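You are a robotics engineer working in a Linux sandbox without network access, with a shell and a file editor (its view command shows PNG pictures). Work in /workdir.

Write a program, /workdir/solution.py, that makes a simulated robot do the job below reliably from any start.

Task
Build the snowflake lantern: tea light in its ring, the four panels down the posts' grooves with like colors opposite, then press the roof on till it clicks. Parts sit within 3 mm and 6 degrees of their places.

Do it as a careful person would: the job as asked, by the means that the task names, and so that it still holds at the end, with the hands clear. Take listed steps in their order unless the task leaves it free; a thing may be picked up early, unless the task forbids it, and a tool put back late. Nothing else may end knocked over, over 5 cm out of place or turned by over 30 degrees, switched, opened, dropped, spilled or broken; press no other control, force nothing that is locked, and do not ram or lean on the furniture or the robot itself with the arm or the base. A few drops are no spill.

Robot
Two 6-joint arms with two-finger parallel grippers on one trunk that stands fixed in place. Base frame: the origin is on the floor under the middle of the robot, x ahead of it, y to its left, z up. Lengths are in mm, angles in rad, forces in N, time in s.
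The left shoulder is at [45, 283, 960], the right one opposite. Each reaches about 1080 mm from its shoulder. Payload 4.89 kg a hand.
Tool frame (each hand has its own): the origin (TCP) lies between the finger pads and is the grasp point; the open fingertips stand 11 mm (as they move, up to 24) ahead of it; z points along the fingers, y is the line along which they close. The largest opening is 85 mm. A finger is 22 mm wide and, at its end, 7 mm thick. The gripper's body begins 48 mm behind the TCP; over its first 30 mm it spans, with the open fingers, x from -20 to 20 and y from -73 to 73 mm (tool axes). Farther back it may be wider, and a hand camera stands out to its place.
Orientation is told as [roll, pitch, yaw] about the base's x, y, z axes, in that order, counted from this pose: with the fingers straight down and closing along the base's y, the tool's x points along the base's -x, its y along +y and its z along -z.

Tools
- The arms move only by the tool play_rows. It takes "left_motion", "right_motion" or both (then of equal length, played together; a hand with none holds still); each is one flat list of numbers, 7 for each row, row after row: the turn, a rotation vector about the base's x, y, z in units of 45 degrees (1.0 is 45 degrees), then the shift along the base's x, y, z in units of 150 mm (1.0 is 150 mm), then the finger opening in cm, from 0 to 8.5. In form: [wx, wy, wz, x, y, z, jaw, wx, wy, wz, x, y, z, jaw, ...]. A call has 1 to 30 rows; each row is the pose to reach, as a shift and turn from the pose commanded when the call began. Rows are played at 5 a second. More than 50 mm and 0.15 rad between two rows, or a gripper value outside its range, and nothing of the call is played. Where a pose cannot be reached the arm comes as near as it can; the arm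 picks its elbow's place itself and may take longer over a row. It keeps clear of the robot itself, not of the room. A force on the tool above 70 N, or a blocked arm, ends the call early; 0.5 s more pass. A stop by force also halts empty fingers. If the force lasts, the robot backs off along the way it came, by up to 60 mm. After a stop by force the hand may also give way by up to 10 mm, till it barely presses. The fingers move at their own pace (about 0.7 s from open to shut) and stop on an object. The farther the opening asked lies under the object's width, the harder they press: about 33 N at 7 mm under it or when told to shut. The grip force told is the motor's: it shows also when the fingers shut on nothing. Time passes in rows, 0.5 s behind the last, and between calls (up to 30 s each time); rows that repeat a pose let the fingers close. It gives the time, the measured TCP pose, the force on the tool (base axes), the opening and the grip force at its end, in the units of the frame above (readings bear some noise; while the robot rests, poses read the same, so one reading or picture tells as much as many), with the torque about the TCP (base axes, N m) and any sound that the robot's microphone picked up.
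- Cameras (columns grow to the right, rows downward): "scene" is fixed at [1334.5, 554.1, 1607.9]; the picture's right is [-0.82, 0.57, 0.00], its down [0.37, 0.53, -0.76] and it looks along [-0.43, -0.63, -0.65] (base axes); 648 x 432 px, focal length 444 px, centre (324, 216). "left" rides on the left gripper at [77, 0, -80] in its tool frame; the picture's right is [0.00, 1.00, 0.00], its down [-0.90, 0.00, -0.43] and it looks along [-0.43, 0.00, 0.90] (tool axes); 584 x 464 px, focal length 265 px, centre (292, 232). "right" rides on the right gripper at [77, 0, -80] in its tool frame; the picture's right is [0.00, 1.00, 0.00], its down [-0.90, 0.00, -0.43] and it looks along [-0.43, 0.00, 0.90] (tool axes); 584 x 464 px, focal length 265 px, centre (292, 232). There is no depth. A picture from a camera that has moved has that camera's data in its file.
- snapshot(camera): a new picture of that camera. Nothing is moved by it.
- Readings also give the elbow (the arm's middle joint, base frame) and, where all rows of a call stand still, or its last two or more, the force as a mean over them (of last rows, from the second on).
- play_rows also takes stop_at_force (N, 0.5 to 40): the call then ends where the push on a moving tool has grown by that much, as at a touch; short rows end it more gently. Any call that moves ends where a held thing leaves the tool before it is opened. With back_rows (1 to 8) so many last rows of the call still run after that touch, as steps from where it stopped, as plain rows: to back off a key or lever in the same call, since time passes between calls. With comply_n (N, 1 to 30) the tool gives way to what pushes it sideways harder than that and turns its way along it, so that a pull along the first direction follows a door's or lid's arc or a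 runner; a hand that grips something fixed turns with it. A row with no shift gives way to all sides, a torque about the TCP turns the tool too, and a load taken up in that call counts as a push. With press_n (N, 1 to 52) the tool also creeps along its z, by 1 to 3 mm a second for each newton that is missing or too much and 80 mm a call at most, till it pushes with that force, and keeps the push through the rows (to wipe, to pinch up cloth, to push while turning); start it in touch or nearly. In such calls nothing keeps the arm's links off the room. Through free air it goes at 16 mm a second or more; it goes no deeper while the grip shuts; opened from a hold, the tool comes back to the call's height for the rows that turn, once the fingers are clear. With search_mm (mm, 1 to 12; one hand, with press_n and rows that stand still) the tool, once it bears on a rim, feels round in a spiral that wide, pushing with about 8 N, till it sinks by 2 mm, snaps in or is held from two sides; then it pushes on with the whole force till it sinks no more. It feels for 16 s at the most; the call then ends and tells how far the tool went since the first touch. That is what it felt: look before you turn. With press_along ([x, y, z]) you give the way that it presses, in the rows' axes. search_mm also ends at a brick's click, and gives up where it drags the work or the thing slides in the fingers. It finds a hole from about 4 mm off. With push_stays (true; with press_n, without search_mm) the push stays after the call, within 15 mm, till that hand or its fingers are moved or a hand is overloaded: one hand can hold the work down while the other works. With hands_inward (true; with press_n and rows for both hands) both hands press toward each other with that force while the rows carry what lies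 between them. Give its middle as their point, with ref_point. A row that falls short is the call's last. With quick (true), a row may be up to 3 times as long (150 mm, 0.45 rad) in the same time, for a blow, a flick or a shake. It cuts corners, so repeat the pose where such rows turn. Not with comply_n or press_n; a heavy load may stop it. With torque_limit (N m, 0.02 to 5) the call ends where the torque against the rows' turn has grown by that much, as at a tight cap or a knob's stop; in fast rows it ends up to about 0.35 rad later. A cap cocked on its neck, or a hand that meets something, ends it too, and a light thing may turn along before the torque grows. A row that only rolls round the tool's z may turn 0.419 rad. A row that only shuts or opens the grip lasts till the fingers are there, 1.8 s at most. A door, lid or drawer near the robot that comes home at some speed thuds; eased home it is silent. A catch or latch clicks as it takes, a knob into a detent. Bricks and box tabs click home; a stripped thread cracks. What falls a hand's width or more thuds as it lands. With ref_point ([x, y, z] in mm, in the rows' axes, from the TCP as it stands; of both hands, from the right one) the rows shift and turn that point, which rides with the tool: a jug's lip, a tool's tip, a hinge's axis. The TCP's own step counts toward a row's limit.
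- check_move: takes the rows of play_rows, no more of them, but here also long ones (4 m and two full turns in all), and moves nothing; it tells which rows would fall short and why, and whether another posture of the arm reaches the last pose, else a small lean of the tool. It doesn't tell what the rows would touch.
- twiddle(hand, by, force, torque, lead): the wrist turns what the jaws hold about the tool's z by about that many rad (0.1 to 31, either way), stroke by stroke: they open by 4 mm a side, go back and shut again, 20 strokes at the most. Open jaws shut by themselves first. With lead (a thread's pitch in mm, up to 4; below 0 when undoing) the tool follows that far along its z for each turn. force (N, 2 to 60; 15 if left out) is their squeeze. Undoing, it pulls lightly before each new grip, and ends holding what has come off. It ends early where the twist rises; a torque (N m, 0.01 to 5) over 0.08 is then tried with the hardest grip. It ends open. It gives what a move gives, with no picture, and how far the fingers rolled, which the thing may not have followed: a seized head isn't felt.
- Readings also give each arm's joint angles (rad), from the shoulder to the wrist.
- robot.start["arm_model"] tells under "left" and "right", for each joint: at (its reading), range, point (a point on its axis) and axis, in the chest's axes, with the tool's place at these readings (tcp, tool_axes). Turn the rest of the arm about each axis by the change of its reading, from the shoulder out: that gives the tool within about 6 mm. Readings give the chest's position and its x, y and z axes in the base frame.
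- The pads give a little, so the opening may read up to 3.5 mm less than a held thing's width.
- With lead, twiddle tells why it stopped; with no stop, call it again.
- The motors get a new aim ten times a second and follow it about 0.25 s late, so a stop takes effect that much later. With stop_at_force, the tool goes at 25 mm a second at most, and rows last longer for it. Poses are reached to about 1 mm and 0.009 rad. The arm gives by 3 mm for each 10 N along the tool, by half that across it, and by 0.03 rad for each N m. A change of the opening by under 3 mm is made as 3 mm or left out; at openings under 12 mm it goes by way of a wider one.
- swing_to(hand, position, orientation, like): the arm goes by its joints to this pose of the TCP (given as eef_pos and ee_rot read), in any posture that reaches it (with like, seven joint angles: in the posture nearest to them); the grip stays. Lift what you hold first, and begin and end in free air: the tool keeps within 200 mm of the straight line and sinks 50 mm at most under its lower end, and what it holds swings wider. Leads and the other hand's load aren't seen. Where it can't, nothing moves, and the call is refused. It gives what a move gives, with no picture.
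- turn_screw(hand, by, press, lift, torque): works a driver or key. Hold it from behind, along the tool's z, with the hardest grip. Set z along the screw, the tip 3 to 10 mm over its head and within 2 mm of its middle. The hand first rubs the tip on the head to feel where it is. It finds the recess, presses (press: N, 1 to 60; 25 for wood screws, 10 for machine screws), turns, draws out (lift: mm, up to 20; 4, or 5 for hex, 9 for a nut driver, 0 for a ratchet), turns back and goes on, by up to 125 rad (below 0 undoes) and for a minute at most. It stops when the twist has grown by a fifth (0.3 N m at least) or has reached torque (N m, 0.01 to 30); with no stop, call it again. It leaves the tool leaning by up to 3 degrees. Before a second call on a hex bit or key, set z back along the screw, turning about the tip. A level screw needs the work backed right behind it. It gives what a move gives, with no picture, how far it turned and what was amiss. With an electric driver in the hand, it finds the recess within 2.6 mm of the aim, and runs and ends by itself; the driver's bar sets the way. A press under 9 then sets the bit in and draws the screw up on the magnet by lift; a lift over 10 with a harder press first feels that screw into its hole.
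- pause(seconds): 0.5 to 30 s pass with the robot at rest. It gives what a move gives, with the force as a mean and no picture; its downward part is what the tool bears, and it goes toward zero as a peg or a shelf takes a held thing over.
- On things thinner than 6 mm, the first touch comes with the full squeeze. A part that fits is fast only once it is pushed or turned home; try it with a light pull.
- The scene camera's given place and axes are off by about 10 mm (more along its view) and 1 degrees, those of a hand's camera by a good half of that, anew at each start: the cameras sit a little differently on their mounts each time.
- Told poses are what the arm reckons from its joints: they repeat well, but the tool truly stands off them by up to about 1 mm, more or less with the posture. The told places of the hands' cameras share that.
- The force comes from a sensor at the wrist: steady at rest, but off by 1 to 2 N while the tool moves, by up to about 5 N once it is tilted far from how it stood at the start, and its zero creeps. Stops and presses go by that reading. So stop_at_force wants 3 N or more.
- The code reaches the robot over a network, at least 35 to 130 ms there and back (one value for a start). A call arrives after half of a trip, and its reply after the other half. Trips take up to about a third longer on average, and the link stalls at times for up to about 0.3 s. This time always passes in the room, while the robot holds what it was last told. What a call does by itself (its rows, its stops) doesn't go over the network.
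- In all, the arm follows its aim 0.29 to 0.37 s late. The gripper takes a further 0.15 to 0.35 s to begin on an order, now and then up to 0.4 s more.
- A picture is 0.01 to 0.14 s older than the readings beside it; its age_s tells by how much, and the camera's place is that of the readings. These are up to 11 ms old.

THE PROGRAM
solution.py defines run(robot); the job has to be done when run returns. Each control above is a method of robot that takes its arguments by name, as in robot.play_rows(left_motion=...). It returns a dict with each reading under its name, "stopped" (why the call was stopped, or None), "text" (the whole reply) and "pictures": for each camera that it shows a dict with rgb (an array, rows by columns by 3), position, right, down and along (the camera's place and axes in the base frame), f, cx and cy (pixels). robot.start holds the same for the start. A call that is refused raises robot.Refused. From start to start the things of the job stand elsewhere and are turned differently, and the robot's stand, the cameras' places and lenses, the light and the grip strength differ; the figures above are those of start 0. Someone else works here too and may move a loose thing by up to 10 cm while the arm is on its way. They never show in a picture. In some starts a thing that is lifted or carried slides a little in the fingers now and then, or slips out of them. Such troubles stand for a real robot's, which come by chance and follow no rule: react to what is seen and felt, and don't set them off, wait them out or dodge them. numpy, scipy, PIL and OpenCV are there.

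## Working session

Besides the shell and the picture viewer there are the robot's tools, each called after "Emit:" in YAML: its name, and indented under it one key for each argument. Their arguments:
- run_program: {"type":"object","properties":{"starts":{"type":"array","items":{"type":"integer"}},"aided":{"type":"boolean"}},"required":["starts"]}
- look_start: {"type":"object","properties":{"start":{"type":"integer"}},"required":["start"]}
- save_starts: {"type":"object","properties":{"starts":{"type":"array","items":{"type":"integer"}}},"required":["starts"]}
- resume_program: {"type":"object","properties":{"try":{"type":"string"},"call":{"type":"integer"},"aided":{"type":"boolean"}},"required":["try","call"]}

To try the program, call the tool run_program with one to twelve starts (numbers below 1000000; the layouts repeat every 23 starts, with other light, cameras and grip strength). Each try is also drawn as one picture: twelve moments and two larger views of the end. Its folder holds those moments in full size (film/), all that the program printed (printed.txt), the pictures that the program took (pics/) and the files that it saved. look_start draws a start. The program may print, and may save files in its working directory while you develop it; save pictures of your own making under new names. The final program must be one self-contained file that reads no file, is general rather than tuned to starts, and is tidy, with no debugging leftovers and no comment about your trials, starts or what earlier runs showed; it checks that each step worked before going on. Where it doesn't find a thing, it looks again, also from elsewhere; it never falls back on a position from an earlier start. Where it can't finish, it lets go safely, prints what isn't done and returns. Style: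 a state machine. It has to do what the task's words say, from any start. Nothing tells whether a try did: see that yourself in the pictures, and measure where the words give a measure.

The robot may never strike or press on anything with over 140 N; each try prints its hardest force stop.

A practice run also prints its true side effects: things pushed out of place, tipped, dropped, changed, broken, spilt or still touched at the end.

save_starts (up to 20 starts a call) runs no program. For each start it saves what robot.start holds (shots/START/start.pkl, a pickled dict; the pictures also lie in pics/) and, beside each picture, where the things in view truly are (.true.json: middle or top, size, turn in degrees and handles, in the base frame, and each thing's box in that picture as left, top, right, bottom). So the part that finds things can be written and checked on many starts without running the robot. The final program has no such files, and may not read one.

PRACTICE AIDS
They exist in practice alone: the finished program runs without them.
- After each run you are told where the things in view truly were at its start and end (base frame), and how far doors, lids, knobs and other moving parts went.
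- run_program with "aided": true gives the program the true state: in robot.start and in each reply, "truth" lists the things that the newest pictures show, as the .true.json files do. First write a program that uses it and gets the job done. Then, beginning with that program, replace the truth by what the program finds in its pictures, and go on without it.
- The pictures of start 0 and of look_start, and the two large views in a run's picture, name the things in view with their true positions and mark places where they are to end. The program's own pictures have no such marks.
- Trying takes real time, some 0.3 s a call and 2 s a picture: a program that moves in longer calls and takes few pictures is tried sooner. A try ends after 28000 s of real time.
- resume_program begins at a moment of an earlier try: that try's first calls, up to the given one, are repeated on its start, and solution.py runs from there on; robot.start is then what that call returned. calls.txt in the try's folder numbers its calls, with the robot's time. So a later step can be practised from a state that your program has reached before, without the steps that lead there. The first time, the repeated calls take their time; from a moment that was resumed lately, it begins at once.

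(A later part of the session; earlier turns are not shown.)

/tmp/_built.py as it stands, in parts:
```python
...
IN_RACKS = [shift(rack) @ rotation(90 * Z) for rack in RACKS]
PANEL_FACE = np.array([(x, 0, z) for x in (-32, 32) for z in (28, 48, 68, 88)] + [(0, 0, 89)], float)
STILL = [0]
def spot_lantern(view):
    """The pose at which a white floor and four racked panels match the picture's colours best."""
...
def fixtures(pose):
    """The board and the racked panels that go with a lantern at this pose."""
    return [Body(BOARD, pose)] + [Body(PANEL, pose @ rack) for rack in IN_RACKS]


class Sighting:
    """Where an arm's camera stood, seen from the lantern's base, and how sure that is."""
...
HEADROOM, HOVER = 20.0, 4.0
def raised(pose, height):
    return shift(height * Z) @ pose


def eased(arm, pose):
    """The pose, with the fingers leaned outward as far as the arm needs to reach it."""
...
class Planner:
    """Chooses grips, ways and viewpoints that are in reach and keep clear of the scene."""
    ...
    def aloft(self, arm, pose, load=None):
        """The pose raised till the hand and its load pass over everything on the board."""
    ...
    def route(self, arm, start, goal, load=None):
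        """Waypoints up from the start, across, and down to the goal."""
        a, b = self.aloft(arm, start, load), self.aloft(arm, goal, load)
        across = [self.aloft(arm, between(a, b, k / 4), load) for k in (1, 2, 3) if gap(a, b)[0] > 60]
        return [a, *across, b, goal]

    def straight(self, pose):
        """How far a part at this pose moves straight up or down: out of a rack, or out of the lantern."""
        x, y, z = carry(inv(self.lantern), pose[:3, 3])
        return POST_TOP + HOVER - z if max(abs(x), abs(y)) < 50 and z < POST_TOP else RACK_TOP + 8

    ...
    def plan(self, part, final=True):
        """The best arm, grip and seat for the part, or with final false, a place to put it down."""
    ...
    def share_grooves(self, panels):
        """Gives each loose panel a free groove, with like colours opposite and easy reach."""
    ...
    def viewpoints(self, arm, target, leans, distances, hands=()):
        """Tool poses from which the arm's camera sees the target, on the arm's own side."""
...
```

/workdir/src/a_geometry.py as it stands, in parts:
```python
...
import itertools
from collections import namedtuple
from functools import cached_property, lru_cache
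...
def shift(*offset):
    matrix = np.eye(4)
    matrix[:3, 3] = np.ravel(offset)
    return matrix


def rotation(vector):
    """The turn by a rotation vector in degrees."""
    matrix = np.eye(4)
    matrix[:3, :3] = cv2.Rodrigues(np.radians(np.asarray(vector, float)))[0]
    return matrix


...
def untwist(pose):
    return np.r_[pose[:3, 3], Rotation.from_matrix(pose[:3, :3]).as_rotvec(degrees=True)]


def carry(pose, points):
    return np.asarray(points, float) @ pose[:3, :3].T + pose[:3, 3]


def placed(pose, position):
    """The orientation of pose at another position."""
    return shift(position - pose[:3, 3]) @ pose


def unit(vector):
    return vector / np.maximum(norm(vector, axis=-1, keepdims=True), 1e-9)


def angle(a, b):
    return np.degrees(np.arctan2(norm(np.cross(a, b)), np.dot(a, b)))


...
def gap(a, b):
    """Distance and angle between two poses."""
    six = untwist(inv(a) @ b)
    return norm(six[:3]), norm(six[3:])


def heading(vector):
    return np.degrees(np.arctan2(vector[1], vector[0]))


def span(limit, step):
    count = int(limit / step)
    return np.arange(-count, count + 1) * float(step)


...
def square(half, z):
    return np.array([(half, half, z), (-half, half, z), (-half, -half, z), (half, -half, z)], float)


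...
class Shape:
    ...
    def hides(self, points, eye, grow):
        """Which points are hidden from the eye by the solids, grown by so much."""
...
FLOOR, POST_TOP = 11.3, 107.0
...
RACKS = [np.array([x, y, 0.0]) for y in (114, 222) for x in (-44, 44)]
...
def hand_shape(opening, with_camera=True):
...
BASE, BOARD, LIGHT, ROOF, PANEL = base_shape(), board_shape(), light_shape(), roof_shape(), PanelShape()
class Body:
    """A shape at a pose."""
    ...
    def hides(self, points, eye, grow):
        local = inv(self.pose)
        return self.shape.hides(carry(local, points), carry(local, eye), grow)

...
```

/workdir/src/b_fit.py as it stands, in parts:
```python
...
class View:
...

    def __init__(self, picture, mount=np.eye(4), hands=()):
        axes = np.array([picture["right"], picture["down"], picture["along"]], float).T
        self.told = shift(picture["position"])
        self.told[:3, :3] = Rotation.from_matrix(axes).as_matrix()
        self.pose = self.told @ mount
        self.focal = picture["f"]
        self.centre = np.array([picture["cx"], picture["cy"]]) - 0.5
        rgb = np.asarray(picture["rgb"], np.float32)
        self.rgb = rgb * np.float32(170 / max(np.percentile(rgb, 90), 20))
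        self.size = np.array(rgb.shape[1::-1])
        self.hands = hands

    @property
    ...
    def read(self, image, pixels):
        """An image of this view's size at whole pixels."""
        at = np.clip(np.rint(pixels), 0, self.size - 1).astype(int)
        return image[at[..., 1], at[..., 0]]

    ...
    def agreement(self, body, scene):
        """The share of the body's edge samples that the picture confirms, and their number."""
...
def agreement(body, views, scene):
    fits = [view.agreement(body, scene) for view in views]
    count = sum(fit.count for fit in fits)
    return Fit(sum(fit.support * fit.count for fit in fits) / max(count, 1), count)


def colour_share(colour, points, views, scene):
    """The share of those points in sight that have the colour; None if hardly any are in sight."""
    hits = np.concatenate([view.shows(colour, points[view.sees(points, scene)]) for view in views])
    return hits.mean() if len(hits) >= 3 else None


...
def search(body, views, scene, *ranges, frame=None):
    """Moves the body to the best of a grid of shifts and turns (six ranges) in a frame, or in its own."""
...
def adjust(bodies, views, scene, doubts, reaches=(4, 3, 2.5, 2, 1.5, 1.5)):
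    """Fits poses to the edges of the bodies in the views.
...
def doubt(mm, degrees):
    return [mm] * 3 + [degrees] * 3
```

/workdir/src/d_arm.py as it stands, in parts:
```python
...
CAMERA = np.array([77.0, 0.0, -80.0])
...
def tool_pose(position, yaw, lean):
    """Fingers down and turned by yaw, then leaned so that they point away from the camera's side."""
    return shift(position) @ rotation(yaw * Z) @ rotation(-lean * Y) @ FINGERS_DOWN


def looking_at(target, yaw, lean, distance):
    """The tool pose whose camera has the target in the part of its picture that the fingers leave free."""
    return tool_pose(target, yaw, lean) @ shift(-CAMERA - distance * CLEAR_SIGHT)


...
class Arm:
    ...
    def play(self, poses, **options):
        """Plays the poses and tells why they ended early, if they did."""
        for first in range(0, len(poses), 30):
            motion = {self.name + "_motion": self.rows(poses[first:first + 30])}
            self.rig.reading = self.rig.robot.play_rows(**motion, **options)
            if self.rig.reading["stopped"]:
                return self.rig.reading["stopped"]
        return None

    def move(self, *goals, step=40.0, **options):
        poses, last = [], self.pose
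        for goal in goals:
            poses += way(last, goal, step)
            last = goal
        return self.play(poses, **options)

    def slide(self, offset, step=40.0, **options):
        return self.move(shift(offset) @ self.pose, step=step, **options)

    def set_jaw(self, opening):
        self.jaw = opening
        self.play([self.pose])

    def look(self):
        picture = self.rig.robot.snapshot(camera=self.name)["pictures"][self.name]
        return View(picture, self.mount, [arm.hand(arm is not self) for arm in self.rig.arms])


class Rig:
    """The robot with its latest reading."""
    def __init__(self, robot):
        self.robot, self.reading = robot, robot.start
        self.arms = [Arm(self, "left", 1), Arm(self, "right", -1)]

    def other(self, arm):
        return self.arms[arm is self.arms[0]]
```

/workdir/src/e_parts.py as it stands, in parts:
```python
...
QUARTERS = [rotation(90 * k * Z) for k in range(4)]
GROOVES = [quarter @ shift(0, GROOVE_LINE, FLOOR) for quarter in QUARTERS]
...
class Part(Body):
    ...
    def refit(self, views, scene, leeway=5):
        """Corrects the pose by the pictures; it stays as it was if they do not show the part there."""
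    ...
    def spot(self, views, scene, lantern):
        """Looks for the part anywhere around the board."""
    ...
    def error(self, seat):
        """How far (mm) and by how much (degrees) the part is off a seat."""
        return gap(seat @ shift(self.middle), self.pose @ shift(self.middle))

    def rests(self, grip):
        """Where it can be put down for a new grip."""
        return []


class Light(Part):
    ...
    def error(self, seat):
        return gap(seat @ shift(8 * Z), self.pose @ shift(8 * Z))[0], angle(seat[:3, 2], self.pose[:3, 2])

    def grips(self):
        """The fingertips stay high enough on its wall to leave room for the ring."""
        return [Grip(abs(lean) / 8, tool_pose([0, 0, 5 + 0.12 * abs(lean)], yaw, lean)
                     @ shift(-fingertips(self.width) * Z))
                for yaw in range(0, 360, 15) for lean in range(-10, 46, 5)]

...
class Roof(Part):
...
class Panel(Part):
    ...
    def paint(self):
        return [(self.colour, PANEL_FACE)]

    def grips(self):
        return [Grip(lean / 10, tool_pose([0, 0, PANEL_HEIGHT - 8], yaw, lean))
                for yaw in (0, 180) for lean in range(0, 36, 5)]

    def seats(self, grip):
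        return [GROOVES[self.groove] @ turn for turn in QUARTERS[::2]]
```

```bash
cd /workdir && cat > src/g_job.py <<'E'

# ---------------------------------------------------------------- the job

SURVEY_PLACES = [(680, 60, 1130), (680, 220, 1130), (600, -100, 1180), (760, 120, 1180)]
TRIES_PER_PART, TRIES_TO_ENTER = 8, 7
NUDGES = [(0, 0), (0, 0), (0, 0.8), (0, -0.8), (0.8, 0), (-0.8, 0), (0, 0)]


class Job:
    """The state machine. Each state is a method that returns the next one."""

    def __init__(self, robot):
        self.rig = Rig(robot)
        self.arms = self.rig.arms
        self.base, self.board = Body(BASE, None), Body(BOARD, None)
        self.light, self.panels, self.roof = Light(), [Panel() for _ in RACKS], Roof()
        self.parts = [self.light, *self.panels, self.roof]
        self.sightings, self.views = [], []
        self.part = self.plan = self.hold = self.origin = None
        self.tries, self.misses = Counter(), 0

    def run(self):
        state = self.survey
        while state:
            try:
                state = state()
            except self.rig.robot.Refused as refusal:
                print("A move was refused:", refusal)
                state = None if state == self.give_up else self.give_up

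    # ------------------------------------------------------------ what the states share

    @property
    def scene(self):
        return [body for body in (self.base, self.board, *self.parts) if body.pose is not None]

    @property
    def planner(self):
        return Planner(self.arms, self.base.pose, self.scene)

    @property
    def arm(self):
        return self.plan.arm

    @property
    def holding(self):
        return self.part.width - min(6, 0.5 * self.part.width) < self.arm.opening < self.part.width + 3

    @property
    def height(self):
        """How high the held part's foot is over the board."""
        return (self.arm.pose @ self.hold)[2, 3] - self.base.pose[2, 3]

    def travel(self, arm, goal, load=None):
        """Moves a hand over everything to the goal, and tells whether it arrived."""
        stopped = arm.move(*self.planner.route(arm, arm.pose, goal, load))
        distance, turn = gap(arm.pose, goal)
        return not stopped and distance < 8 and turn < 4

    def go_home(self, *arms):
        for arm in arms:
            if gap(arm.pose, arm.home)[0] > 20:
                arm.jaw = 85.0
                self.travel(arm, arm.home)

    def withdraw(self):
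        """Opens the working hand and takes it straight up."""
        self.arm.set_jaw(self.part.opening)
        top = raised(self.arm.pose, self.planner.straight(self.arm.pose @ self.hold))
        self.arm.move(eased(self.arm, top), self.planner.aloft(self.arm, top), step=20)
        self.hold = None

    def follow_lantern(self, views, part=None):
        """Fits the base, the cameras and a held part to the pictures; tells whether the base was found."""
        before = self.base.pose
        for reach, step, turn in ((0, 1, 0), (8, 1, 3), (120, 3, 21)):
            search(self.base, views, self.scene, span(reach, step), span(reach, step), *[STILL] * 3, span(turn, 3))
            doubts = {self.base: [3, 3, 0.1, 0.02, 0.02, 2], **{view: doubt(1, 0.2) for view in views}}
            adjust([self.base], views, self.scene, doubts, (3, 2.5, 2, 1.5))
            if agreement(self.base, views, self.scene).support > 0.6:
                break
            self.base.pose = before
        else:
            return False
        for body in (self.board, *self.parts):
            if body is not part and body.pose is not None and (body is self.board or body.seat is not None
                                                               or body in self.panels):
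                body.pose = self.base.pose @ inv(before) @ body.pose
        return True

    def measure(self):
        """Finds with both cameras how the part sits in the hand, as seen from the lantern."""
        part, tool = self.part, self.arm.pose
        part.pose = tool @ self.hold
        views = [arm.look() for arm in self.arms]
        if not self.follow_lantern(views, part):
            return False
        search(part, views, self.scene, span(14, 2), span(1.5, 1.5), span(14, 2), STILL, span(21, 3), STILL,
               frame=tool @ shift(10 * Z))
        search(part, views, self.scene, *[span(2, 1)] * 3, STILL, STILL, span(4, 2))
        adjust([self.base, part], views, self.scene, {part: doubt(3, 3), **{view: doubt(1, 0.2) for view in views}})
        if not part.confirmed(views, self.scene):
            return False
        self.hold = inv(tool) @ part.pose
        return True

    def steer(self, height, nudge=(0, 0)):
        """Brings the held part over its seat, with its foot at this height."""
        seat = self.base.pose @ self.plan.seat
        if self.part is self.light:
            seat = seat @ rotation(heading((inv(seat) @ self.arm.pose @ self.hold)[:3, 0]) * Z)
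        goal = seat @ shift(*nudge, height - self.plan.seat[2, 3])
        foot = square(30, 0)
        for _ in range(5):
            self.arm.move(goal @ inv(self.hold), step=12)
            off = carry(self.arm.pose @ self.hold, foot) - carry(goal, foot)
            if norm(off[:, :2], axis=1).max() < 0.4 or not self.holding:
                break
        return norm(off, axis=1).max() < 3

    def lower(self, height, step, force):
        """Lowers the held part to that height, and tells whether it touched something before."""
        return self.height > height and bool(self.arm.slide((height - self.height) * Z, step, stop_at_force=force))

    def watch(self):
        """Brings the free hand's camera to where it sees the seat from the side."""
        helper, planner = self.rig.other(self.arm), self.planner
        target = carry(self.base.pose, [*self.plan.seat[:2, 3], self.part.mouth])
        tool = self.base.pose @ self.plan.seat @ self.plan.grip
        hands = [Body(hand_shape(self.part.opening), raised(tool, rise)) for rise in (0, 60, 120)]
        entering = self.base.pose @ shift(*self.plan.seat[:2, 3], self.part.mouth) @ placed(self.plan.seat, 0)
        points = carry(entering, self.part.shape.edges[:, :3])
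        blockers = [body for body in self.scene if body is not self.part]

        def merit(pose):
            eye = carry(pose, CAMERA)
            hidden = np.any([body.hides(points, eye, 0) for body in blockers], axis=0)
            return (1 - hidden.mean()) * abs(unit(target - eye) @ tool[:3, 1]) - norm(target - eye) / 1500

        poses = sorted(planner.viewpoints(helper, target, (20, 35, 50), (210, 260), hands), key=merit)
        return any(self.travel(helper, pose) for pose in poses[:-12:-3])

    def seated(self, part):
        """Notes the seat in which the part lies, if it lies in one."""
        seats = [(None, seat) for seat in part.seats(np.eye(4))] if part not in self.panels else \
            [(k, groove @ turn) for k, groove in enumerate(GROOVES) for turn in QUARTERS[::2]]
        part.seat = None
        for groove, seat in seats:
            distance, turn = part.error(self.base.pose @ seat)
            if distance < 3 and turn < 5:
                part.seat, part.groove = seat, groove
        return part.seat is not None

    # ------------------------------------------------------------ states

    def survey(self):
        """Finds the lantern on its board."""
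        for arm, (x, y, z) in ((arm, place) for place in SURVEY_PLACES for arm in self.arms):
            arm.move(tool_pose([x, y * arm.side, z], 0, 15))
            view = arm.look()
            arm.move(arm.home)
            guess = spot_lantern(view)
            seen = guess is not None and Sighting(arm, view, guess, True)
            if seen and seen.good:
                self.sightings = [seen]
                self.base.pose = self.board.pose = calibrate(self.arms, self.sightings, guess)
                return self.calibrate
        print("The lantern's base was not found.")
        return self.give_up

    def calibrate(self):
        """Looks at the base from many sides, to learn how the cameras are mounted."""
        for arm in self.arms:
            lantern = self.base.pose
            planner = Planner(self.arms, lantern, [self.base, *fixtures(lantern)])
            target = carry(lantern, 45 * Z)
            poses = list(planner.viewpoints(arm, target, range(0, 51, 10), (240,)))
            taken = [seen.view.told @ inv(arm.camera) for seen in self.sightings if seen.arm is arm]
            for _ in range(7):
                mine = [seen for seen in self.sightings if seen.arm is arm]
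                if len(mine) == 4:
                    break
                pose = max(poses, key=lambda pose: min(gap(pose, other)[1] for other in taken)) if taken else \
                    eased(arm, tool_pose(carry(lantern, [0, 0, 320]) + [-140, 100 * arm.side, 0], 0, 15))
                taken.append(pose)
                self.travel(arm, pose)
                view = arm.look()
                seen = Sighting(arm, view, self.base.pose, len(mine) < 2)
                if seen.good:
                    self.sightings.append(seen)
                    self.base.pose = self.board.pose = calibrate(self.arms, self.sightings, self.base.pose)
            else:
                print("The", arm.name, "camera could not be calibrated.")
                return self.give_up
            self.go_home(arm)
        return self.take_stock

    def take_stock(self):
        """Finds the parts in the pictures taken so far."""
        views = [seen.view for seen in self.sightings]
        for panel, rack in zip(self.panels, IN_RACKS):
            panel.pose = self.base.pose @ rack
        for panel in self.panels:
            if not (panel.refit(views, self.scene) and panel.learn_colour(views, self.scene)):
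                panel.pose = None
        for part in (self.roof, self.light):
            part.spot(views, self.scene, self.base.pose)
        return self.choose

    def choose(self):
        """Takes up the next part: the light, then the panels from the far side on, then the roof."""
        self.go_home(*self.arms)
        waiting = [part for part in self.parts if part.seat is None]
        if not waiting:
            return self.finish
        self.part = waiting[0]
        if self.part in self.panels:
            loose = [panel for panel in waiting if panel in self.panels]
            self.planner.share_grooves(self.panels)
            self.part = max(loose, key=lambda panel: (panel.pose is None,
                                                      (self.base.pose @ GROOVES[panel.groove])[0, 3]))
        self.tries[self.part] += 1
        if self.tries[self.part] > TRIES_PER_PART:
            return self.give_up
        return self.find if self.part.pose is None else self.approach

    def find(self):
        """Looks for the part from one place after another."""
        part, views = self.part, []
        for x, y, lean in ((0, 0, 5), (0, -220, 5), (0, 200, 5), (-60, -60, 30), (100, -100, 10), (100, 140, 10)):
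            target = carry(self.base.pose, [x, y, 0])
            arm = min(self.arms, key=lambda arm: norm(arm.reach.foot - target))
            self.go_home(self.rig.other(arm))
            self.travel(arm, eased(arm, looking_at(target, 0, lean, 330)))
            views.insert(0, arm.look())
            if part.spot(views, self.scene, self.base.pose):
                self.seated(part)
                return self.choose
        print("The", part.name, "was not found.")
        return self.give_up

    def approach(self):
        """Brings a hand over the part, and checks there that the part is where it was seen."""
        part, planner = self.part, self.planner
        self.plan = planner.plan(part)
        if self.plan.arm is None:
            self.plan = planner.plan(part, final=False)
        if self.plan.arm is None:
            print("No hand can take the", part.name, "where it lies.")
            return self.give_up
        self.arm.jaw = part.opening
        self.travel(self.arm, eased(self.arm, raised(part.pose @ self.plan.grip, 55)))
        before, views = part.pose, [self.arm.look()]
        if not part.refit(views, self.scene):
            part.spot(views, self.scene, self.base.pose)
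            return self.choose
        part.pose = part.aligned(before)
        return self.grasp

    def grasp(self):
        part, arm = self.part, self.arm
        goal = part.pose @ self.plan.grip
        self.hold, self.origin, self.misses = inv(self.plan.grip), part.pose, 0
        arm.move(raised(goal, 32), step=15)
        if not arm.move(goal, step=4, stop_at_force=5):
            arm.move(goal)
            self.hold = inv(arm.pose) @ part.pose
            arm.set_jaw(0.0)
            if self.holding:
                return self.transport
        return self.lost

    def transport(self):
        """Lifts the part and takes it over its seat."""
        arm, planner, load = self.arm, self.planner, Body(self.part.shape, self.hold)
        seat = self.base.pose @ self.plan.seat
        arm.slide(planner.straight(self.part.pose) * Z, step=6)
        if self.holding:
            self.travel(arm, planner.aloft(arm, seat @ self.plan.grip, load), load)
        if not self.holding:
            return self.lost
        self.part.pose = arm.pose @ self.hold
        if not self.plan.final:
            return self.put_down
        self.watch()
        return self.align

    def put_down(self):
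        """Sets the part down upright, to take it with a better grip."""
        self.steer(self.plan.seat[2, 3] + 12)
        self.lower(self.plan.seat[2, 3] - 6, 1.0, 4)
        self.part.pose = self.arm.pose @ self.hold
        self.withdraw()
        return self.choose

    def align(self):
        """Measures and corrects twice: high over the lantern, and right over the seat's mouth."""
        heights = [self.part.mouth + HOVER] * 2
        if self.part is self.light and not self.misses:
            heights[0] = POST_TOP + HOVER
        for height in heights:
            if not self.holding:
                return self.lost
            if not self.measure() or not self.steer(height, NUDGES[self.misses]):
                return self.back_off
        return self.insert

    def insert(self):
        """Feels the part into the mouth of its seat, and lowers it till it rests."""
        part, seat = self.part, self.plan.seat[2, 3]
        touched = self.lower(max(part.mouth - 7, seat - 3), 0.8, 4)
        if not touched and self.height > seat + 6:
            touched = self.lower(seat + 5, 4, 10)
        if not touched:
            self.lower(seat - 5, 0.8, 4)
        if not self.holding:
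            return self.lost
        if self.height > seat + 4.2:
            return self.back_off
        return self.press if part is self.roof else self.release

    def back_off(self):
        """Takes the part out again for another try."""
        self.misses += 1
        if self.misses == TRIES_TO_ENTER:
            return self.give_up
        self.arm.slide(max(0, self.part.mouth + HOVER + 2 - self.height) * Z, step=5)
        return self.align

    def press(self):
        """Presses the roof down till it clicks."""
        for force in (28, 38, 48):
            self.arm.play([self.arm.pose] * 12, press_n=force, press_along=[0, 0, -1])
            if self.rig.clicked:
                return self.release
        return self.back_off

    def release(self):
        """Lets go, and checks with both cameras that the part has stayed in its seat."""
        part = self.part
        self.withdraw()
        part.pose = self.base.pose @ self.plan.seat
        views = [arm.look() for arm in self.arms]
        self.follow_lantern(views)
        if part.refit(views, self.scene) or part.spot(views, self.scene, self.base.pose):
            self.seated(part)
        self.go_home(self.rig.other(self.arm))
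        return self.choose

    def lost(self):
        """The hand is empty where it should hold the part."""
        self.withdraw()
        self.part.pose = None
        self.go_home(self.rig.other(self.arm))
        return self.choose

    def finish(self):
        print("The lantern is built.")

    def give_up(self):
        """Puts back what is held, takes the hands away and tells what is left."""
        if self.hold is not None:
            self.go_home(self.rig.other(self.arm))
            if self.holding:
                load = Body(self.part.shape, self.hold)
                self.arm.slide(max(0, POST_TOP + HOVER - self.height) * Z, step=6)
                self.travel(self.arm, raised(self.origin, 25) @ inv(self.hold), load)
                self.lower(self.origin[2, 3] - self.base.pose[2, 3] - 3, 1.0, 4)
            self.withdraw()
        if self.base.pose is not None:
            self.go_home(*self.arms)
        print("Not built in:", ", ".join(part.name for part in self.parts if part.seat is None))


def run(robot):
    Job(robot).run()
E
python3 - <<'E'
s=open('src/a_geometry.py').read()
s=s.replace("from collections import namedtuple","from collections import Counter, namedtuple")
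open('src/a_geometry.py','w').write(s)
s=open('src/d_arm.py').read()
s=s.replace('''            self.rig.reading = self.rig.robot.play_rows(**motion, **options)
''','''            self.rig.reading = self.rig.robot.play_rows(**motion, **options)
            self.rig.clicked |= any(word in str(self.rig.reading.get("heard")) for word in ("snap", "click"))
''')
s=s.replace("self.robot, self.reading = robot, robot.start","self.robot, self.reading, self.clicked = robot, robot.start, False")
open('src/d_arm.py','w').write(s)
s=open('src/g_job.py').read()
s=s.replace("taken = [seen.view.told @ inv(arm.camera) for seen in self.sightings if seen.arm is arm]","taken = [seen.view.tool for seen in self.sightings if seen.arm is arm]")
open('src/g_job.py','w').write(s)
s=open('src/b_fit.py').read()
s=s.replace("def __init__(self, picture, mount=np.eye(4), hands=()):","def __init__(self, picture, mount=np.eye(4), hands=(), tool=None):").replace("        self.hands = hands\n","        self.hands, self.tool = hands, tool\n")
open('src/b_fit.py','w').write(s)
s=open('src/d_arm.py').read()
s=s.replace("for arm in self.rig.arms])\n\n\nclass Rig","for arm in self.rig.arms], self.pose)\n\n\nclass Rig")
open('src/d_arm.py','w').write(s)
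s=open('src/e_parts.py').read()
s=s.replace('''    def rests(self, grip):
        """Where it can be put down for a new grip."""
        return []
''','''    def aligned(self, pose):
        """The part's pose, told as near to that one as its symmetry allows."""
        return self.pose

    def rests(self, grip):
        """Where it can be put down for a new grip."""
        return []
''')
s=s.replace('''    def grips(self):
        """The fingertips stay''','''    def aligned(self, pose):
        return self.pose @ rotation(heading((inv(self.pose) @ pose)[:3, 0]) * Z)

    def grips(self):
        """The fingertips stay''')
s=s.replace('''        return [(self.colour, PANEL_FACE)]
''','''        return [(self.colour, PANEL_FACE)]

    def confirmed(self, views, scene):
        """Pictures that show it edge-on tell nothing of its colour."""
        facing = [view for view in views if abs(unit(carry(inv(self.pose), view.eye) - self.middle)[1]) > 0.17]
        fit = agreement(self, views, scene)
        return fit.count >= 20 and fit.support > 0.55 and (not facing or self.share(self.colour, facing, scene) > 0.5)

    def share(self, colour, views, scene):
        others = [body for body in scene if body is not self]
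        share = colour_share(colour, carry(self.pose, PANEL_FACE), views, others)
        return 1.0 if share is None else share

    def learn_colour(self, views, scene):
        self.colour = max(("red", "green"), key=lambda colour: self.share(colour, views, scene))
        return True

    def guesses(self, view, scene, lantern):
        places = [lantern @ place for place in IN_RACKS + GROOVES]
        others = [body.pose for body in scene if body.shape is PANEL and body is not self]
        return [place for place in places if all(gap(place, other)[0] > 15 for other in others)]
''')
open('src/e_parts.py','w').write(s)
E
cat > dev/rec.py <<'E'


# ---- development recorder
import pickle as _pk, time as _time
np.set_printoptions(precision=1,suppress=True,linewidth=200)
_T=open('trace.txt','w')
def _p(*a): print(*a,file=_T,flush=True)
class _Rec:
    def __init__(s, robot):
        s._r=robot; s.start=robot.start; s.Refused=robot.Refused; s.log=[('start',{},robot.start)]; s.t=0; s.truth=robot.start.get('truth')
    def __getattr__(s,n):
        f=getattr(s._r,n)
        def call(**kw):
            try: r=f(**kw)
            except s.Refused as e:
                s.log.append((n,kw,('refused',str(e)))); _p('  REFUSED',n,e); raise
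            s.t=r.get('t') or s.t
            q=dict(r); q['pictures']={c:{**p,'rgb':cv2.imencode('.png',np.asarray(p['rgb']))[1]} for c,p in (r.get('pictures') or {}).items()}
            s.log.append((n,kw,q))
            if r.get('stopped') or r.get('heard'): _p('     [call %d] %s | %s'%(len(s.log)-1,str(r.get('stopped'))[:90],r.get('heard')))
            return r
        return call
_S=[]
def _wrap(name,state):
    f=getattr(Job,name)
    def g(self,*a,**k):
        rec=self.rig.robot
        if state:
            _S.append(name); _p('%s #%d t=%.0f %s'%(name.upper(),len(rec.log),rec.t,self.part.name if self.part else ''))
        r=f(self,*a,**k)
        rec.marks.append((len(rec.log),name,{'base':self.base.pose,'parts':[p.pose for p in self.parts],'hold':self.hold,'plan':self.plan and (self.plan.arm and self.plan.arm.name,self.plan.grip,self.plan.seat),'part':self.part and self.parts.index(self.part),'mounts':{a.name:a.mount for a in self.arms},'colours':[p.colour for p in self.panels]}))
        if name=='calibrate': _p('   base',untwist(self.base.pose),[untwist(a.mount) for a in self.arms],len(self.sightings))
        if name in('take_stock','find'): _p('  ',[(getattr(p,'colour',p.name),None if p.pose is None else (p.pose[:3,3].round(),round(angle(Z,p.pose[:3,2])))) for p in self.parts if name!='find' or p is self.part])
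        if name=='approach' and self.plan.arm: _p('   plan',self.plan.arm.name,'c%.1f'%self.plan.cost,'lean%.0f'%angle(self.plan.grip[:3,2],-Z),'final' if self.plan.final else 'rest',self.plan.seat[:2,3],None if self.part.pose is None else (self.part.pose[:3,3],round(angle(Z,self.part.pose[:3,2]))))
        if name=='grasp': _p('   width %.1f force'%self.arm.opening,self.arm.force)
        if name=='measure': _p('   measure',r,'hold-plan',untwist(self.plan.grip@self.hold),'base',untwist(self.base.pose)[[0,1,5]])
        if name=='steer': _p('   steer',r,untwist(inv(self.base.pose@self.plan.seat)@self.arm.pose@self.hold))
        if name=='lower': _p('   lower',a,r,'h=%.1f'%self.height,self.arm.force)
        if name=='travel' and not r: _p('   travel fell short',a[0].name,gap(a[0].pose,a[1]))
        if name=='watch': _p('   watch',r,carry(inv(self.base.pose)@self.rig.other(self.arm).pose,CAMERA))
        if name=='release': _p('   seat',self.part.seat is not None,None if self.part.pose is None else untwist(inv(self.base.pose@self.plan.seat)@self.part.pose))
        return r
    setattr(Job,name,g)
for _n in 'survey calibrate take_stock choose find approach grasp transport put_down align insert back_off press release lost finish give_up'.split(): _wrap(_n,True)
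for _n in 'measure steer lower travel watch'.split(): _wrap(_n,False)
for _c in (Part,Panel):
    def _cf(self,views,scene,_f=_c.confirmed):
        r=_f(self,views,scene); _p('      conf',self.name,r,[('%.2f/%d'%v.agreement(self,scene)) for v in views[:4]]); return r
    _c.confirmed=_cf
_run=run
def run(robot):
    rec=_Rec(robot); rec.marks=[]
    try: _run(rec)
    finally:
        _pk.dump(rec.log,open('log.pkl','wb')); _pk.dump(rec.marks,open('marks.pkl','wb'))
        print('t=%.0f calls=%d'%(rec.t,len(rec.log)),{k:_S.count(k) for k in ('find','approach','back_off','lost','put_down')})
E
cat > dev/build.sh <<'E'
#!/bin/bash
cd /workdir; cat src/*.py dev/rec.py > solution.py; python3 -m py_compile solution.py && wc -l src/*.py | tail -1
E
chmod +x dev/build.sh; dev/build.sh; python3 -m pyflakes solution.py 2>/dev/null | head
```

```text
 1380 total
```

Emit:
run_program:
  starts: [17]

```text
start 17: the program ran to its end; ended at 247 s after 160 calls; force stops 0; side effects: lantern panel0 is still touched; picture: runs/009_start17/film.png
truly, at the start (base frame, mm): battery tea light middle [800.0, -253.0, 826.0], turned 81.0 degrees; red lantern panel middle [694.0, 72.0, 856.0], turned -90.0 degrees; green lantern panel middle [782.0, 72.0, 856.0], turned -90.0 degrees; red lantern panel middle [782.0, -36.0, 856.0], turned -90.0 degrees; green lantern panel middle [694.0, -36.0, 856.0], turned -90.0 degrees; lantern roof middle [679.0, -328.0, 837.0], turned 37.0 degrees; lantern base middle [738.0, -150.0, 862.0], turned -90.0 degrees; lantern project board middle [738.0, -150.0, 812.0], turned -90.0 degrees
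truly, at the end (base frame, mm): battery tea light middle [736.0, -150.0, 838.0], turned 93.0 degrees; red lantern panel middle [748.0, -74.0, 982.0], turned -90.0 degrees; green lantern panel middle [782.0, 72.0, 856.0], turned -90.0 degrees; red lantern panel middle [782.0, -36.0, 856.0], turned -90.0 degrees; green lantern panel middle [694.0, -36.0, 856.0], turned -90.0 degrees; lantern roof middle [679.0, -328.0, 837.0], turned 37.0 degrees; lantern base middle [736.0, -150.0, 862.0], turned -90.0 degrees; lantern project board middle [738.0, -150.0, 812.0], turned -90.0 degrees; small acrylic block middle [962.0, -158.0, 809.0], turned -75.0 degrees; medium silver snowflake middle [977.0, -148.0, 804.0], turned -88.0 degrees; large acrylic block middle [905.0, 125.0, 806.0], turned -82.0 degrees; glue nozzle middle [1017.0, -138.0, 816.0], turned -5.0 degrees; small silver snowflake middle [1019.0, -117.0, 804.0], turned -67.0 degrees; fine-tip glue bottle middle [1014.0, -178.0, 816.0], turned -5.0 degrees; white card panel middle [1018.0, -155.0, 804.0], turned -129.0 degrees; grid paper pad middle [1024.0, -161.0, 802.0], turned -90.0 degrees
A move was refused: row 1 steps farther than a row can; nothing moved
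t=247 calls=161 {'find': 0, 'approach': 2, 'back_off': 7, 'lost': 0, 'put_down': 0}
```

```bash
cd /workdir && cut -c1-220 runs/009_start17/trace.txt | head -90; tail -5 runs/009_start17/trace.txt
```

```text
SURVEY #1 t=0 
CALIBRATE #4 t=5 
   base [ 738.2 -149.6  808.8    0.     0.     0. ] [array([ 0.4,  0.7,  8.1,  0.2, -0.3,  0.1]), array([ 3.1,  7.2,  9.5,  0.5,  0.1, -0.3])] 8
TAKE_STOCK #20 t=47 
      conf panel True ['0.92/64', '0.57/47', '1.00/6', '0.89/61']
      conf panel True ['0.97/64', '0.68/47', '0.94/49', '1.00/46']
      conf panel True ['0.77/64', '0.00/0', '0.00/0', '0.00/0']
      conf panel True ['1.00/64', '0.00/0', '0.00/0', '1.00/9']
      conf roof False ['0.17/59', '0.18/76', '0.22/127', '0.22/113']
      conf roof False ['0.15/97', '0.28/53', '0.21/105', '0.17/52']
      conf roof True ['0.95/41', '0.95/41', '0.92/106', '0.91/116']
      conf tea light True ['0.92/62', '1.00/7', '0.88/59', '0.88/72']
   [('tea light', (array([ 800., -253.,  809.]), 0)), ('green', (array([697., -35., 809.]), 2)), ('red', (array([784., -35., 809.]), 1)), ('red', (array([697.,  72., 810.]), 3)), ('green', (array([785.,  73., 809.]), 2))
CHOOSE #20 t=47 
APPROACH #20 t=47 tea light
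      conf tea light True ['0.99/87']
   plan right c1.1 lean0 final [0. 0.] (array([ 800. , -252.8,  809.2]), 0)
GRASP #22 t=54 tea light
   width 36.9 force [ 0.  -0.1  0.6]
TRANSPORT #26 t=60 tea light
   watch True [-115.   200.4  138.6]
ALIGN #29 t=69 tea light
      conf tea light True ['0.54/39', '0.88/67']
   measure True hold-plan [ 0.2  0.6 -0.   0.3 -0.1  0. ] base [ 737.8 -149.6    0. ]
   steer True [  0.3   0.3 100.1   0.1   0.1  -0.4]
      conf tea light True ['0.89/44', '0.90/62']
   measure True hold-plan [-0.1  0.2 -0.3  0.3 -0.3  2. ] base [ 737.8 -149.9    0. ]
   steer True [ 0.3 -0.  10.7  0.1 -0.1  1.6]
INSERT #35 t=73 tea light
     [call 35] stopped in row 13 (right hand): the force on the tool changed by as much as was asked; the | None
   lower (11.0, 0.8, 4) True h=14.7 [0.6 0.3 1. ]
RELEASE #36 t=76 tea light
      conf tea light True ['0.67/6', '0.98/87']
   seat True [ 0.4  0.3 -0.3  0.4 -0.1 -0. ]
CHOOSE #41 t=84 tea light
APPROACH #42 t=88 panel
      conf panel True ['1.00/41']
   plan right c0.5 lean0 final [41. -0.] (array([696.6,  72.6, 805.6]), 2)
GRASP #44 t=94 panel
   width 2.0 force [-0.2 -0.1  0.1]
TRANSPORT #48 t=100 panel
   watch True [-181.4  -59.5  227.4]
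ALIGN #51 t=110 panel
      conf panel True ['1.00/87', '0.97/31']
   measure True hold-plan [-0.3 -0.6  3.1 -0.2  0.7  0.3] base [ 738.  -149.7    0. ]
   steer True [  0.1  -0.4 100.8  -0.1  -0.1  -0. ]
      conf panel True ['0.98/84', '1.00/31']
   measure True hold-plan [-0.6 -0.3  3.3 -0.1  0.8  0.1] base [ 738.2 -149.9    0. ]
   steer True [-0.   0.2 98.8 -0.  -0.  -0.2]
INSERT #61 t=117 panel
   lower (100.0, 0.8, 4) False h=100.1 [-0.1  0.3  0.2]
   lower (np.float64(16.3), 4, 10) False h=48.0 [-0.2 -0.1  0.1]
   lower (np.float64(6.300000000000001), 0.8, 4) False h=48.1 [-0.3  0.1  0.2]
BACK_OFF #65 t=126 panel
ALIGN #66 t=130 panel
      conf panel True ['1.00/84', '1.00/31']
   measure True hold-plan [-0.4 -0.4  3.3 -0.1  0.7  0.2] base [ 738.1 -150.    -0.1]
   steer True [  0.2   0.1 100.3  -0.   -0.1   0.1]
      conf panel True ['0.99/84', '1.00/32']
   measure True hold-plan [-0.2 -0.6  3.3 -0.1  0.8  0.1] base [ 738.1 -149.7   -0.1]
   steer True [  0.2   0.  100.    0.    0.   -0.1]
INSERT #73 t=133 panel
   lower (100.0, 0.8, 4) False h=99.9 [0.3 0.2 0.2]
   lower (np.float64(16.3), 4, 10) False h=47.0 [0.5 0.  0.1]
   lower (np.float64(6.300000000000001), 0.8, 4) False h=47.1 [ 0.7 -0.5  0.4]
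BACK_OFF #77 t=143 panel
ALIGN #78 t=147 panel
      conf panel True ['1.00/84', '1.00/31']
   measure True hold-plan [-0.3 -0.5  3.3 -0.1  0.8  0.1] base [ 738.  -149.9   -0.2]
   steer True [ 0.   1.  99.8 -0.   0.   0. ]
      conf panel True ['0.96/84', '0.97/31']
   measure True hold-plan [-0.4 -0.3  3.1 -0.1  0.7  0.1] base [ 737.9 -150.    -0.2]
   steer True [-0.   0.9 99.6  0.  -0.1 -0. ]
INSERT #86 t=152 panel
   lower (100.0, 0.8, 4) False h=100.2 [ 1.2 -0.6  0.4]
   lower (np.float64(16.3), 4, 10) False h=47.2 [ 0.  -0.1  0. ]
   lower (np.float64(6.300000000000001), 0.8, 4) False h=47.3 [ 0.  -0.3  0.1]
BACK_OFF #90 t=161 panel
ALIGN #91 t=164 panel
      conf panel True ['1.00/84', '1.00/32']
   measure True hold-plan [-0.3 -0.8  2.9 -0.1  0.7  0.2] base [ 736.9 -149.9   -0.2]
   steer True [  0.1  -0.1 100.5  -0.   -0.1   0.2]
      conf panel True ['1.00/84', '1.00/31']
   measure True hold-plan [-0.6 -0.5  3.2 -0.1  0.7  0.1] base [ 736.8 -149.8   -0.2]
   steer True [ 0.4 -1.3 99.4  0.  -0.1  0.1]
INSERT #105 t=175 panel
   lower (100.0, 0.8, 4) False h=99.8 [-0.1 -0.7 -0.2]
   lower (np.float64(16.3), 4, 10) False h=46.4 [-0.7 -0.3  0.5]
   lower (np.float64(6.300000000000001), 0.8, 4) False h=46.4 [-0.7 -0.2  0.4]
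BACK_OFF #109 t=184 panel
BACK_OFF #155 t=238 panel
GIVE_UP #155 t=238 panel
   travel fell short left (np.float64(576.6803013802362), np.float64(52.089033446477))
   travel fell short right (np.float64(187.71434981963017), np.float64(1.8607217604538486))
  REFUSED play_rows row 1 steps farther than a row can; nothing moved
```

```bash
cd /workdir && python3 - <<'E'
import sys; sys.path.insert(0,'dev')
from lib import *
log=load('runs/009_start17')
for i in (35,62,63,64,156,157,158,159):
    n,kw,r=log[i]
    print(i,n,[k for k in kw], r if not isinstance(r,dict) else (list(r.keys()) if i==63 else '', r['text'][:900 if i==63 else 330]))
    print()
print(log[0][2]['arm_model']['left'])
E
```

```text
35 play_rows ['right_motion', 'stop_at_force'] ('', 't: 76.3\nleft_eef_pos: [678.5, -45.6, 954.7]\nleft_ee_rot: [-0.001, -0.871, -1.049]\nleft_force: [1.1, -0.6, 0.6]\nleft_wrist_torque: [0.14, 0.09, 0.04]\nleft_grip_width: 85.2\nleft_grip_force: 0.1\nleft_joint angles: [0.304, 0.583, 0.0, 1.749, 3.046, 1.025, -0.536]\nleft_elbow: [281.1, 343.0, 1315.0]\nright_eef_pos: [737.8, -149.5, 850.')

62 play_rows ['right_motion', 'stop_at_force'] ('', 't: 123.8\nleft_eef_pos: [663.6, -179.9, 1043.8]\nleft_ee_rot: [0.009, -0.873, 0.258]\nleft_force: [0.6, -1.2, -0.8]\nleft_wrist_torque: [0.11, 0.03, 0.26]\nleft_grip_width: 85.2\nleft_grip_force: 0.0\nleft_joint angles: [0.819, 0.785, 0.0, 1.07, 2.361, 2.316, 0.878]\nleft_elbow: [259.9, 195.9, 1260.9]\nright_eef_pos: [779.0, -150.5, 939.')

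63 play_rows ['right_motion', 'stop_at_force'] (['stopped', 'text', 't', 'left_eef_pos', 'left_ee_rot', 'left_force', 'left_wrist_torque', 'left_grip_width', 'left_grip_force', 'left_joint angles', 'left_elbow', 'right_eef_pos', 'right_ee_rot', 'right_force', 'right_wrist_torque', 'right_grip_width', 'right_grip_force', 'right_joint angles', 'right_elbow', 'right hand out of reach, approached as far as the arm can', "right joints allow a turn about the tool's z of", 'chest position', 'chest axes', 'pictures'], "t: 125.5\nleft_eef_pos: [663.6, -179.9, 1043.8]\nleft_ee_rot: [0.009, -0.873, 0.258]\nleft_force: [0.6, -1.0, -0.5]\nleft_wrist_torque: [0.08, 0.06, 0.24]\nleft_grip_width: 85.2\nleft_grip_force: 0.0\nleft_joint angles: [0.819, 0.785, 0.0, 1.07, 2.361, 2.316, 0.878]\nleft_elbow: [259.9, 195.9, 1260.9]\nright_eef_pos: [779.0, -150.5, 939.5]\nright_ee_rot: [-0.002, 0.014, -1.576]\nright_force: [-0.4, 0.3, 0.0]\nright_wrist_torque: [-0.06, -0.05, 0.01]\nright_grip_width: 2.0\nright_grip_force: 24.6\nright_joint angles: [0.178, 0.709, 0.0, 1.124, 1.833, 1.557, 1.754]\nright_elbow: [331.1, -363.9, 1282.9]\nright hand out of reach, approached as far as the arm can: row 5 (row 5: the arm would meet the other arm; short by 4.0 mm and 0.0 rad)\nright joints allow a turn about the tool's z of: [1.222, -4.712]\nchest position: [-0.1, -0.1, 960.0]\nchest axes: [[1.0, 0.0, 0.0], [0.0, 1.0, 0.0], [0.0, 0.0, 1.0]]")

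64 play_rows ['right_motion', 'stop_at_force'] ('', 't: 126.4\nleft_eef_pos: [663.6, -179.9, 1043.8]\nleft_ee_rot: [0.009, -0.873, 0.258]\nleft_force: [0.6, -0.8, -1.0]\nleft_wrist_torque: [0.09, 0.0, 0.23]\nleft_grip_width: 85.2\nleft_grip_force: 0.0\nleft_joint angles: [0.819, 0.785, 0.0, 1.07, 2.361, 2.316, 0.878]\nleft_elbow: [259.9, 195.9, 1260.9]\nright_eef_pos: [779.0, -150.5, 939.5')

156 play_rows ['right_motion'] ('', 't: 242.7\nleft_eef_pos: [663.6, -179.9, 1043.8]\nleft_ee_rot: [0.009, -0.873, 0.258]\nleft_force: [0.3, -1.3, -0.6]\nleft_wrist_torque: [0.12, 0.01, 0.25]\nleft_grip_width: 85.2\nleft_grip_force: 0.0\nleft_joint angles: [0.819, 0.785, 0.0, 1.07, 2.361, 2.316, 0.878]\nleft_elbow: [259.9, 196.0, 1260.9]\nright_eef_pos: [777.4, -150.8, 1003')

157 play_rows ['right_motion'] ('', 't: 244.2\nleft_eef_pos: [663.5, -180.0, 1043.6]\nleft_ee_rot: [0.009, -0.873, 0.258]\nleft_force: [0.0, -0.8, -0.4]\nleft_wrist_torque: [0.07, 0.01, 0.2]\nleft_grip_width: 85.2\nleft_grip_force: 0.1\nleft_joint angles: [0.819, 0.785, 0.0, 1.068, 2.361, 2.318, 0.878]\nleft_elbow: [260.1, 196.1, 1260.0]\nright_eef_pos: [748.4, -74.1, 1018.')

158 play_rows ['right_motion', 'stop_at_force'] ('', 't: 245.8\nleft_eef_pos: [663.6, -180.3, 1043.7]\nleft_ee_rot: [0.009, -0.873, 0.258]\nleft_force: [0.1, -1.1, -0.3]\nleft_wrist_torque: [0.09, 0.03, 0.23]\nleft_grip_width: 85.2\nleft_grip_force: 0.0\nleft_joint angles: [0.819, 0.785, 0.0, 1.068, 2.361, 2.316, 0.878]\nleft_elbow: [260.1, 196.1, 1260.0]\nright_eef_pos: [748.6, -74.2, 1017')

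159 play_rows ['right_motion', 'stop_at_force'] ('', 't: 246.7\nleft_eef_pos: [663.5, -180.3, 1043.7]\nleft_ee_rot: [0.009, -0.873, 0.258]\nleft_force: [0.0, -1.1, -0.7]\nleft_wrist_torque: [0.1, -0.02, 0.23]\nleft_grip_width: 85.2\nleft_grip_force: 0.1\nleft_joint angles: [0.819, 0.785, 0.0, 1.068, 2.361, 2.316, 0.878]\nleft_elbow: [260.1, 196.1, 1260.0]\nright_eef_pos: [748.6, -74.3, 1017')

{'at': [0.19146, 0.03107, 0.0, 1.68459, 1.71514, 1.5708, 0.19181], 'range': [[-2.96706, 2.96706], [-1.65806, 1.95477], [0.0, 0.0], [0.03491, 2.86234], [-1.15192, 4.76475], [-2.96706, 2.96706], [-3.05433, 3.05433]], 'point': [[60.0, 420.0, 0.0], [33.7, 284.5, 0.0], [33.7, 284.5, 0.0], [71.7, 410.6, 424.8], [452.5, 336.8, 368.2], [428.3, 212.1, 368.2], [526.4, 193.1, 268.1]], 'axis': [[0.0, 0.0, -1.0], [0.1904, 0.9817, 0.0], [0.0, 0.0, 0.0], [0.1904, 0.9817, 0.0], [-0.1904, -0.9817, 0.0], [0.9817, -0.1904, -0.0005], [0.0005, -0.0002, 1.0]], 'slides': [False, False, False, False, False, False, False], 'tcp': [526.3, 193.1, 126.1], 'tool_axes': [[-1.0, -0.0002, 0.0005], [-0.0002, 1.0, 0.0002], [-0.0005, 0.0002, -1.0]]}
```

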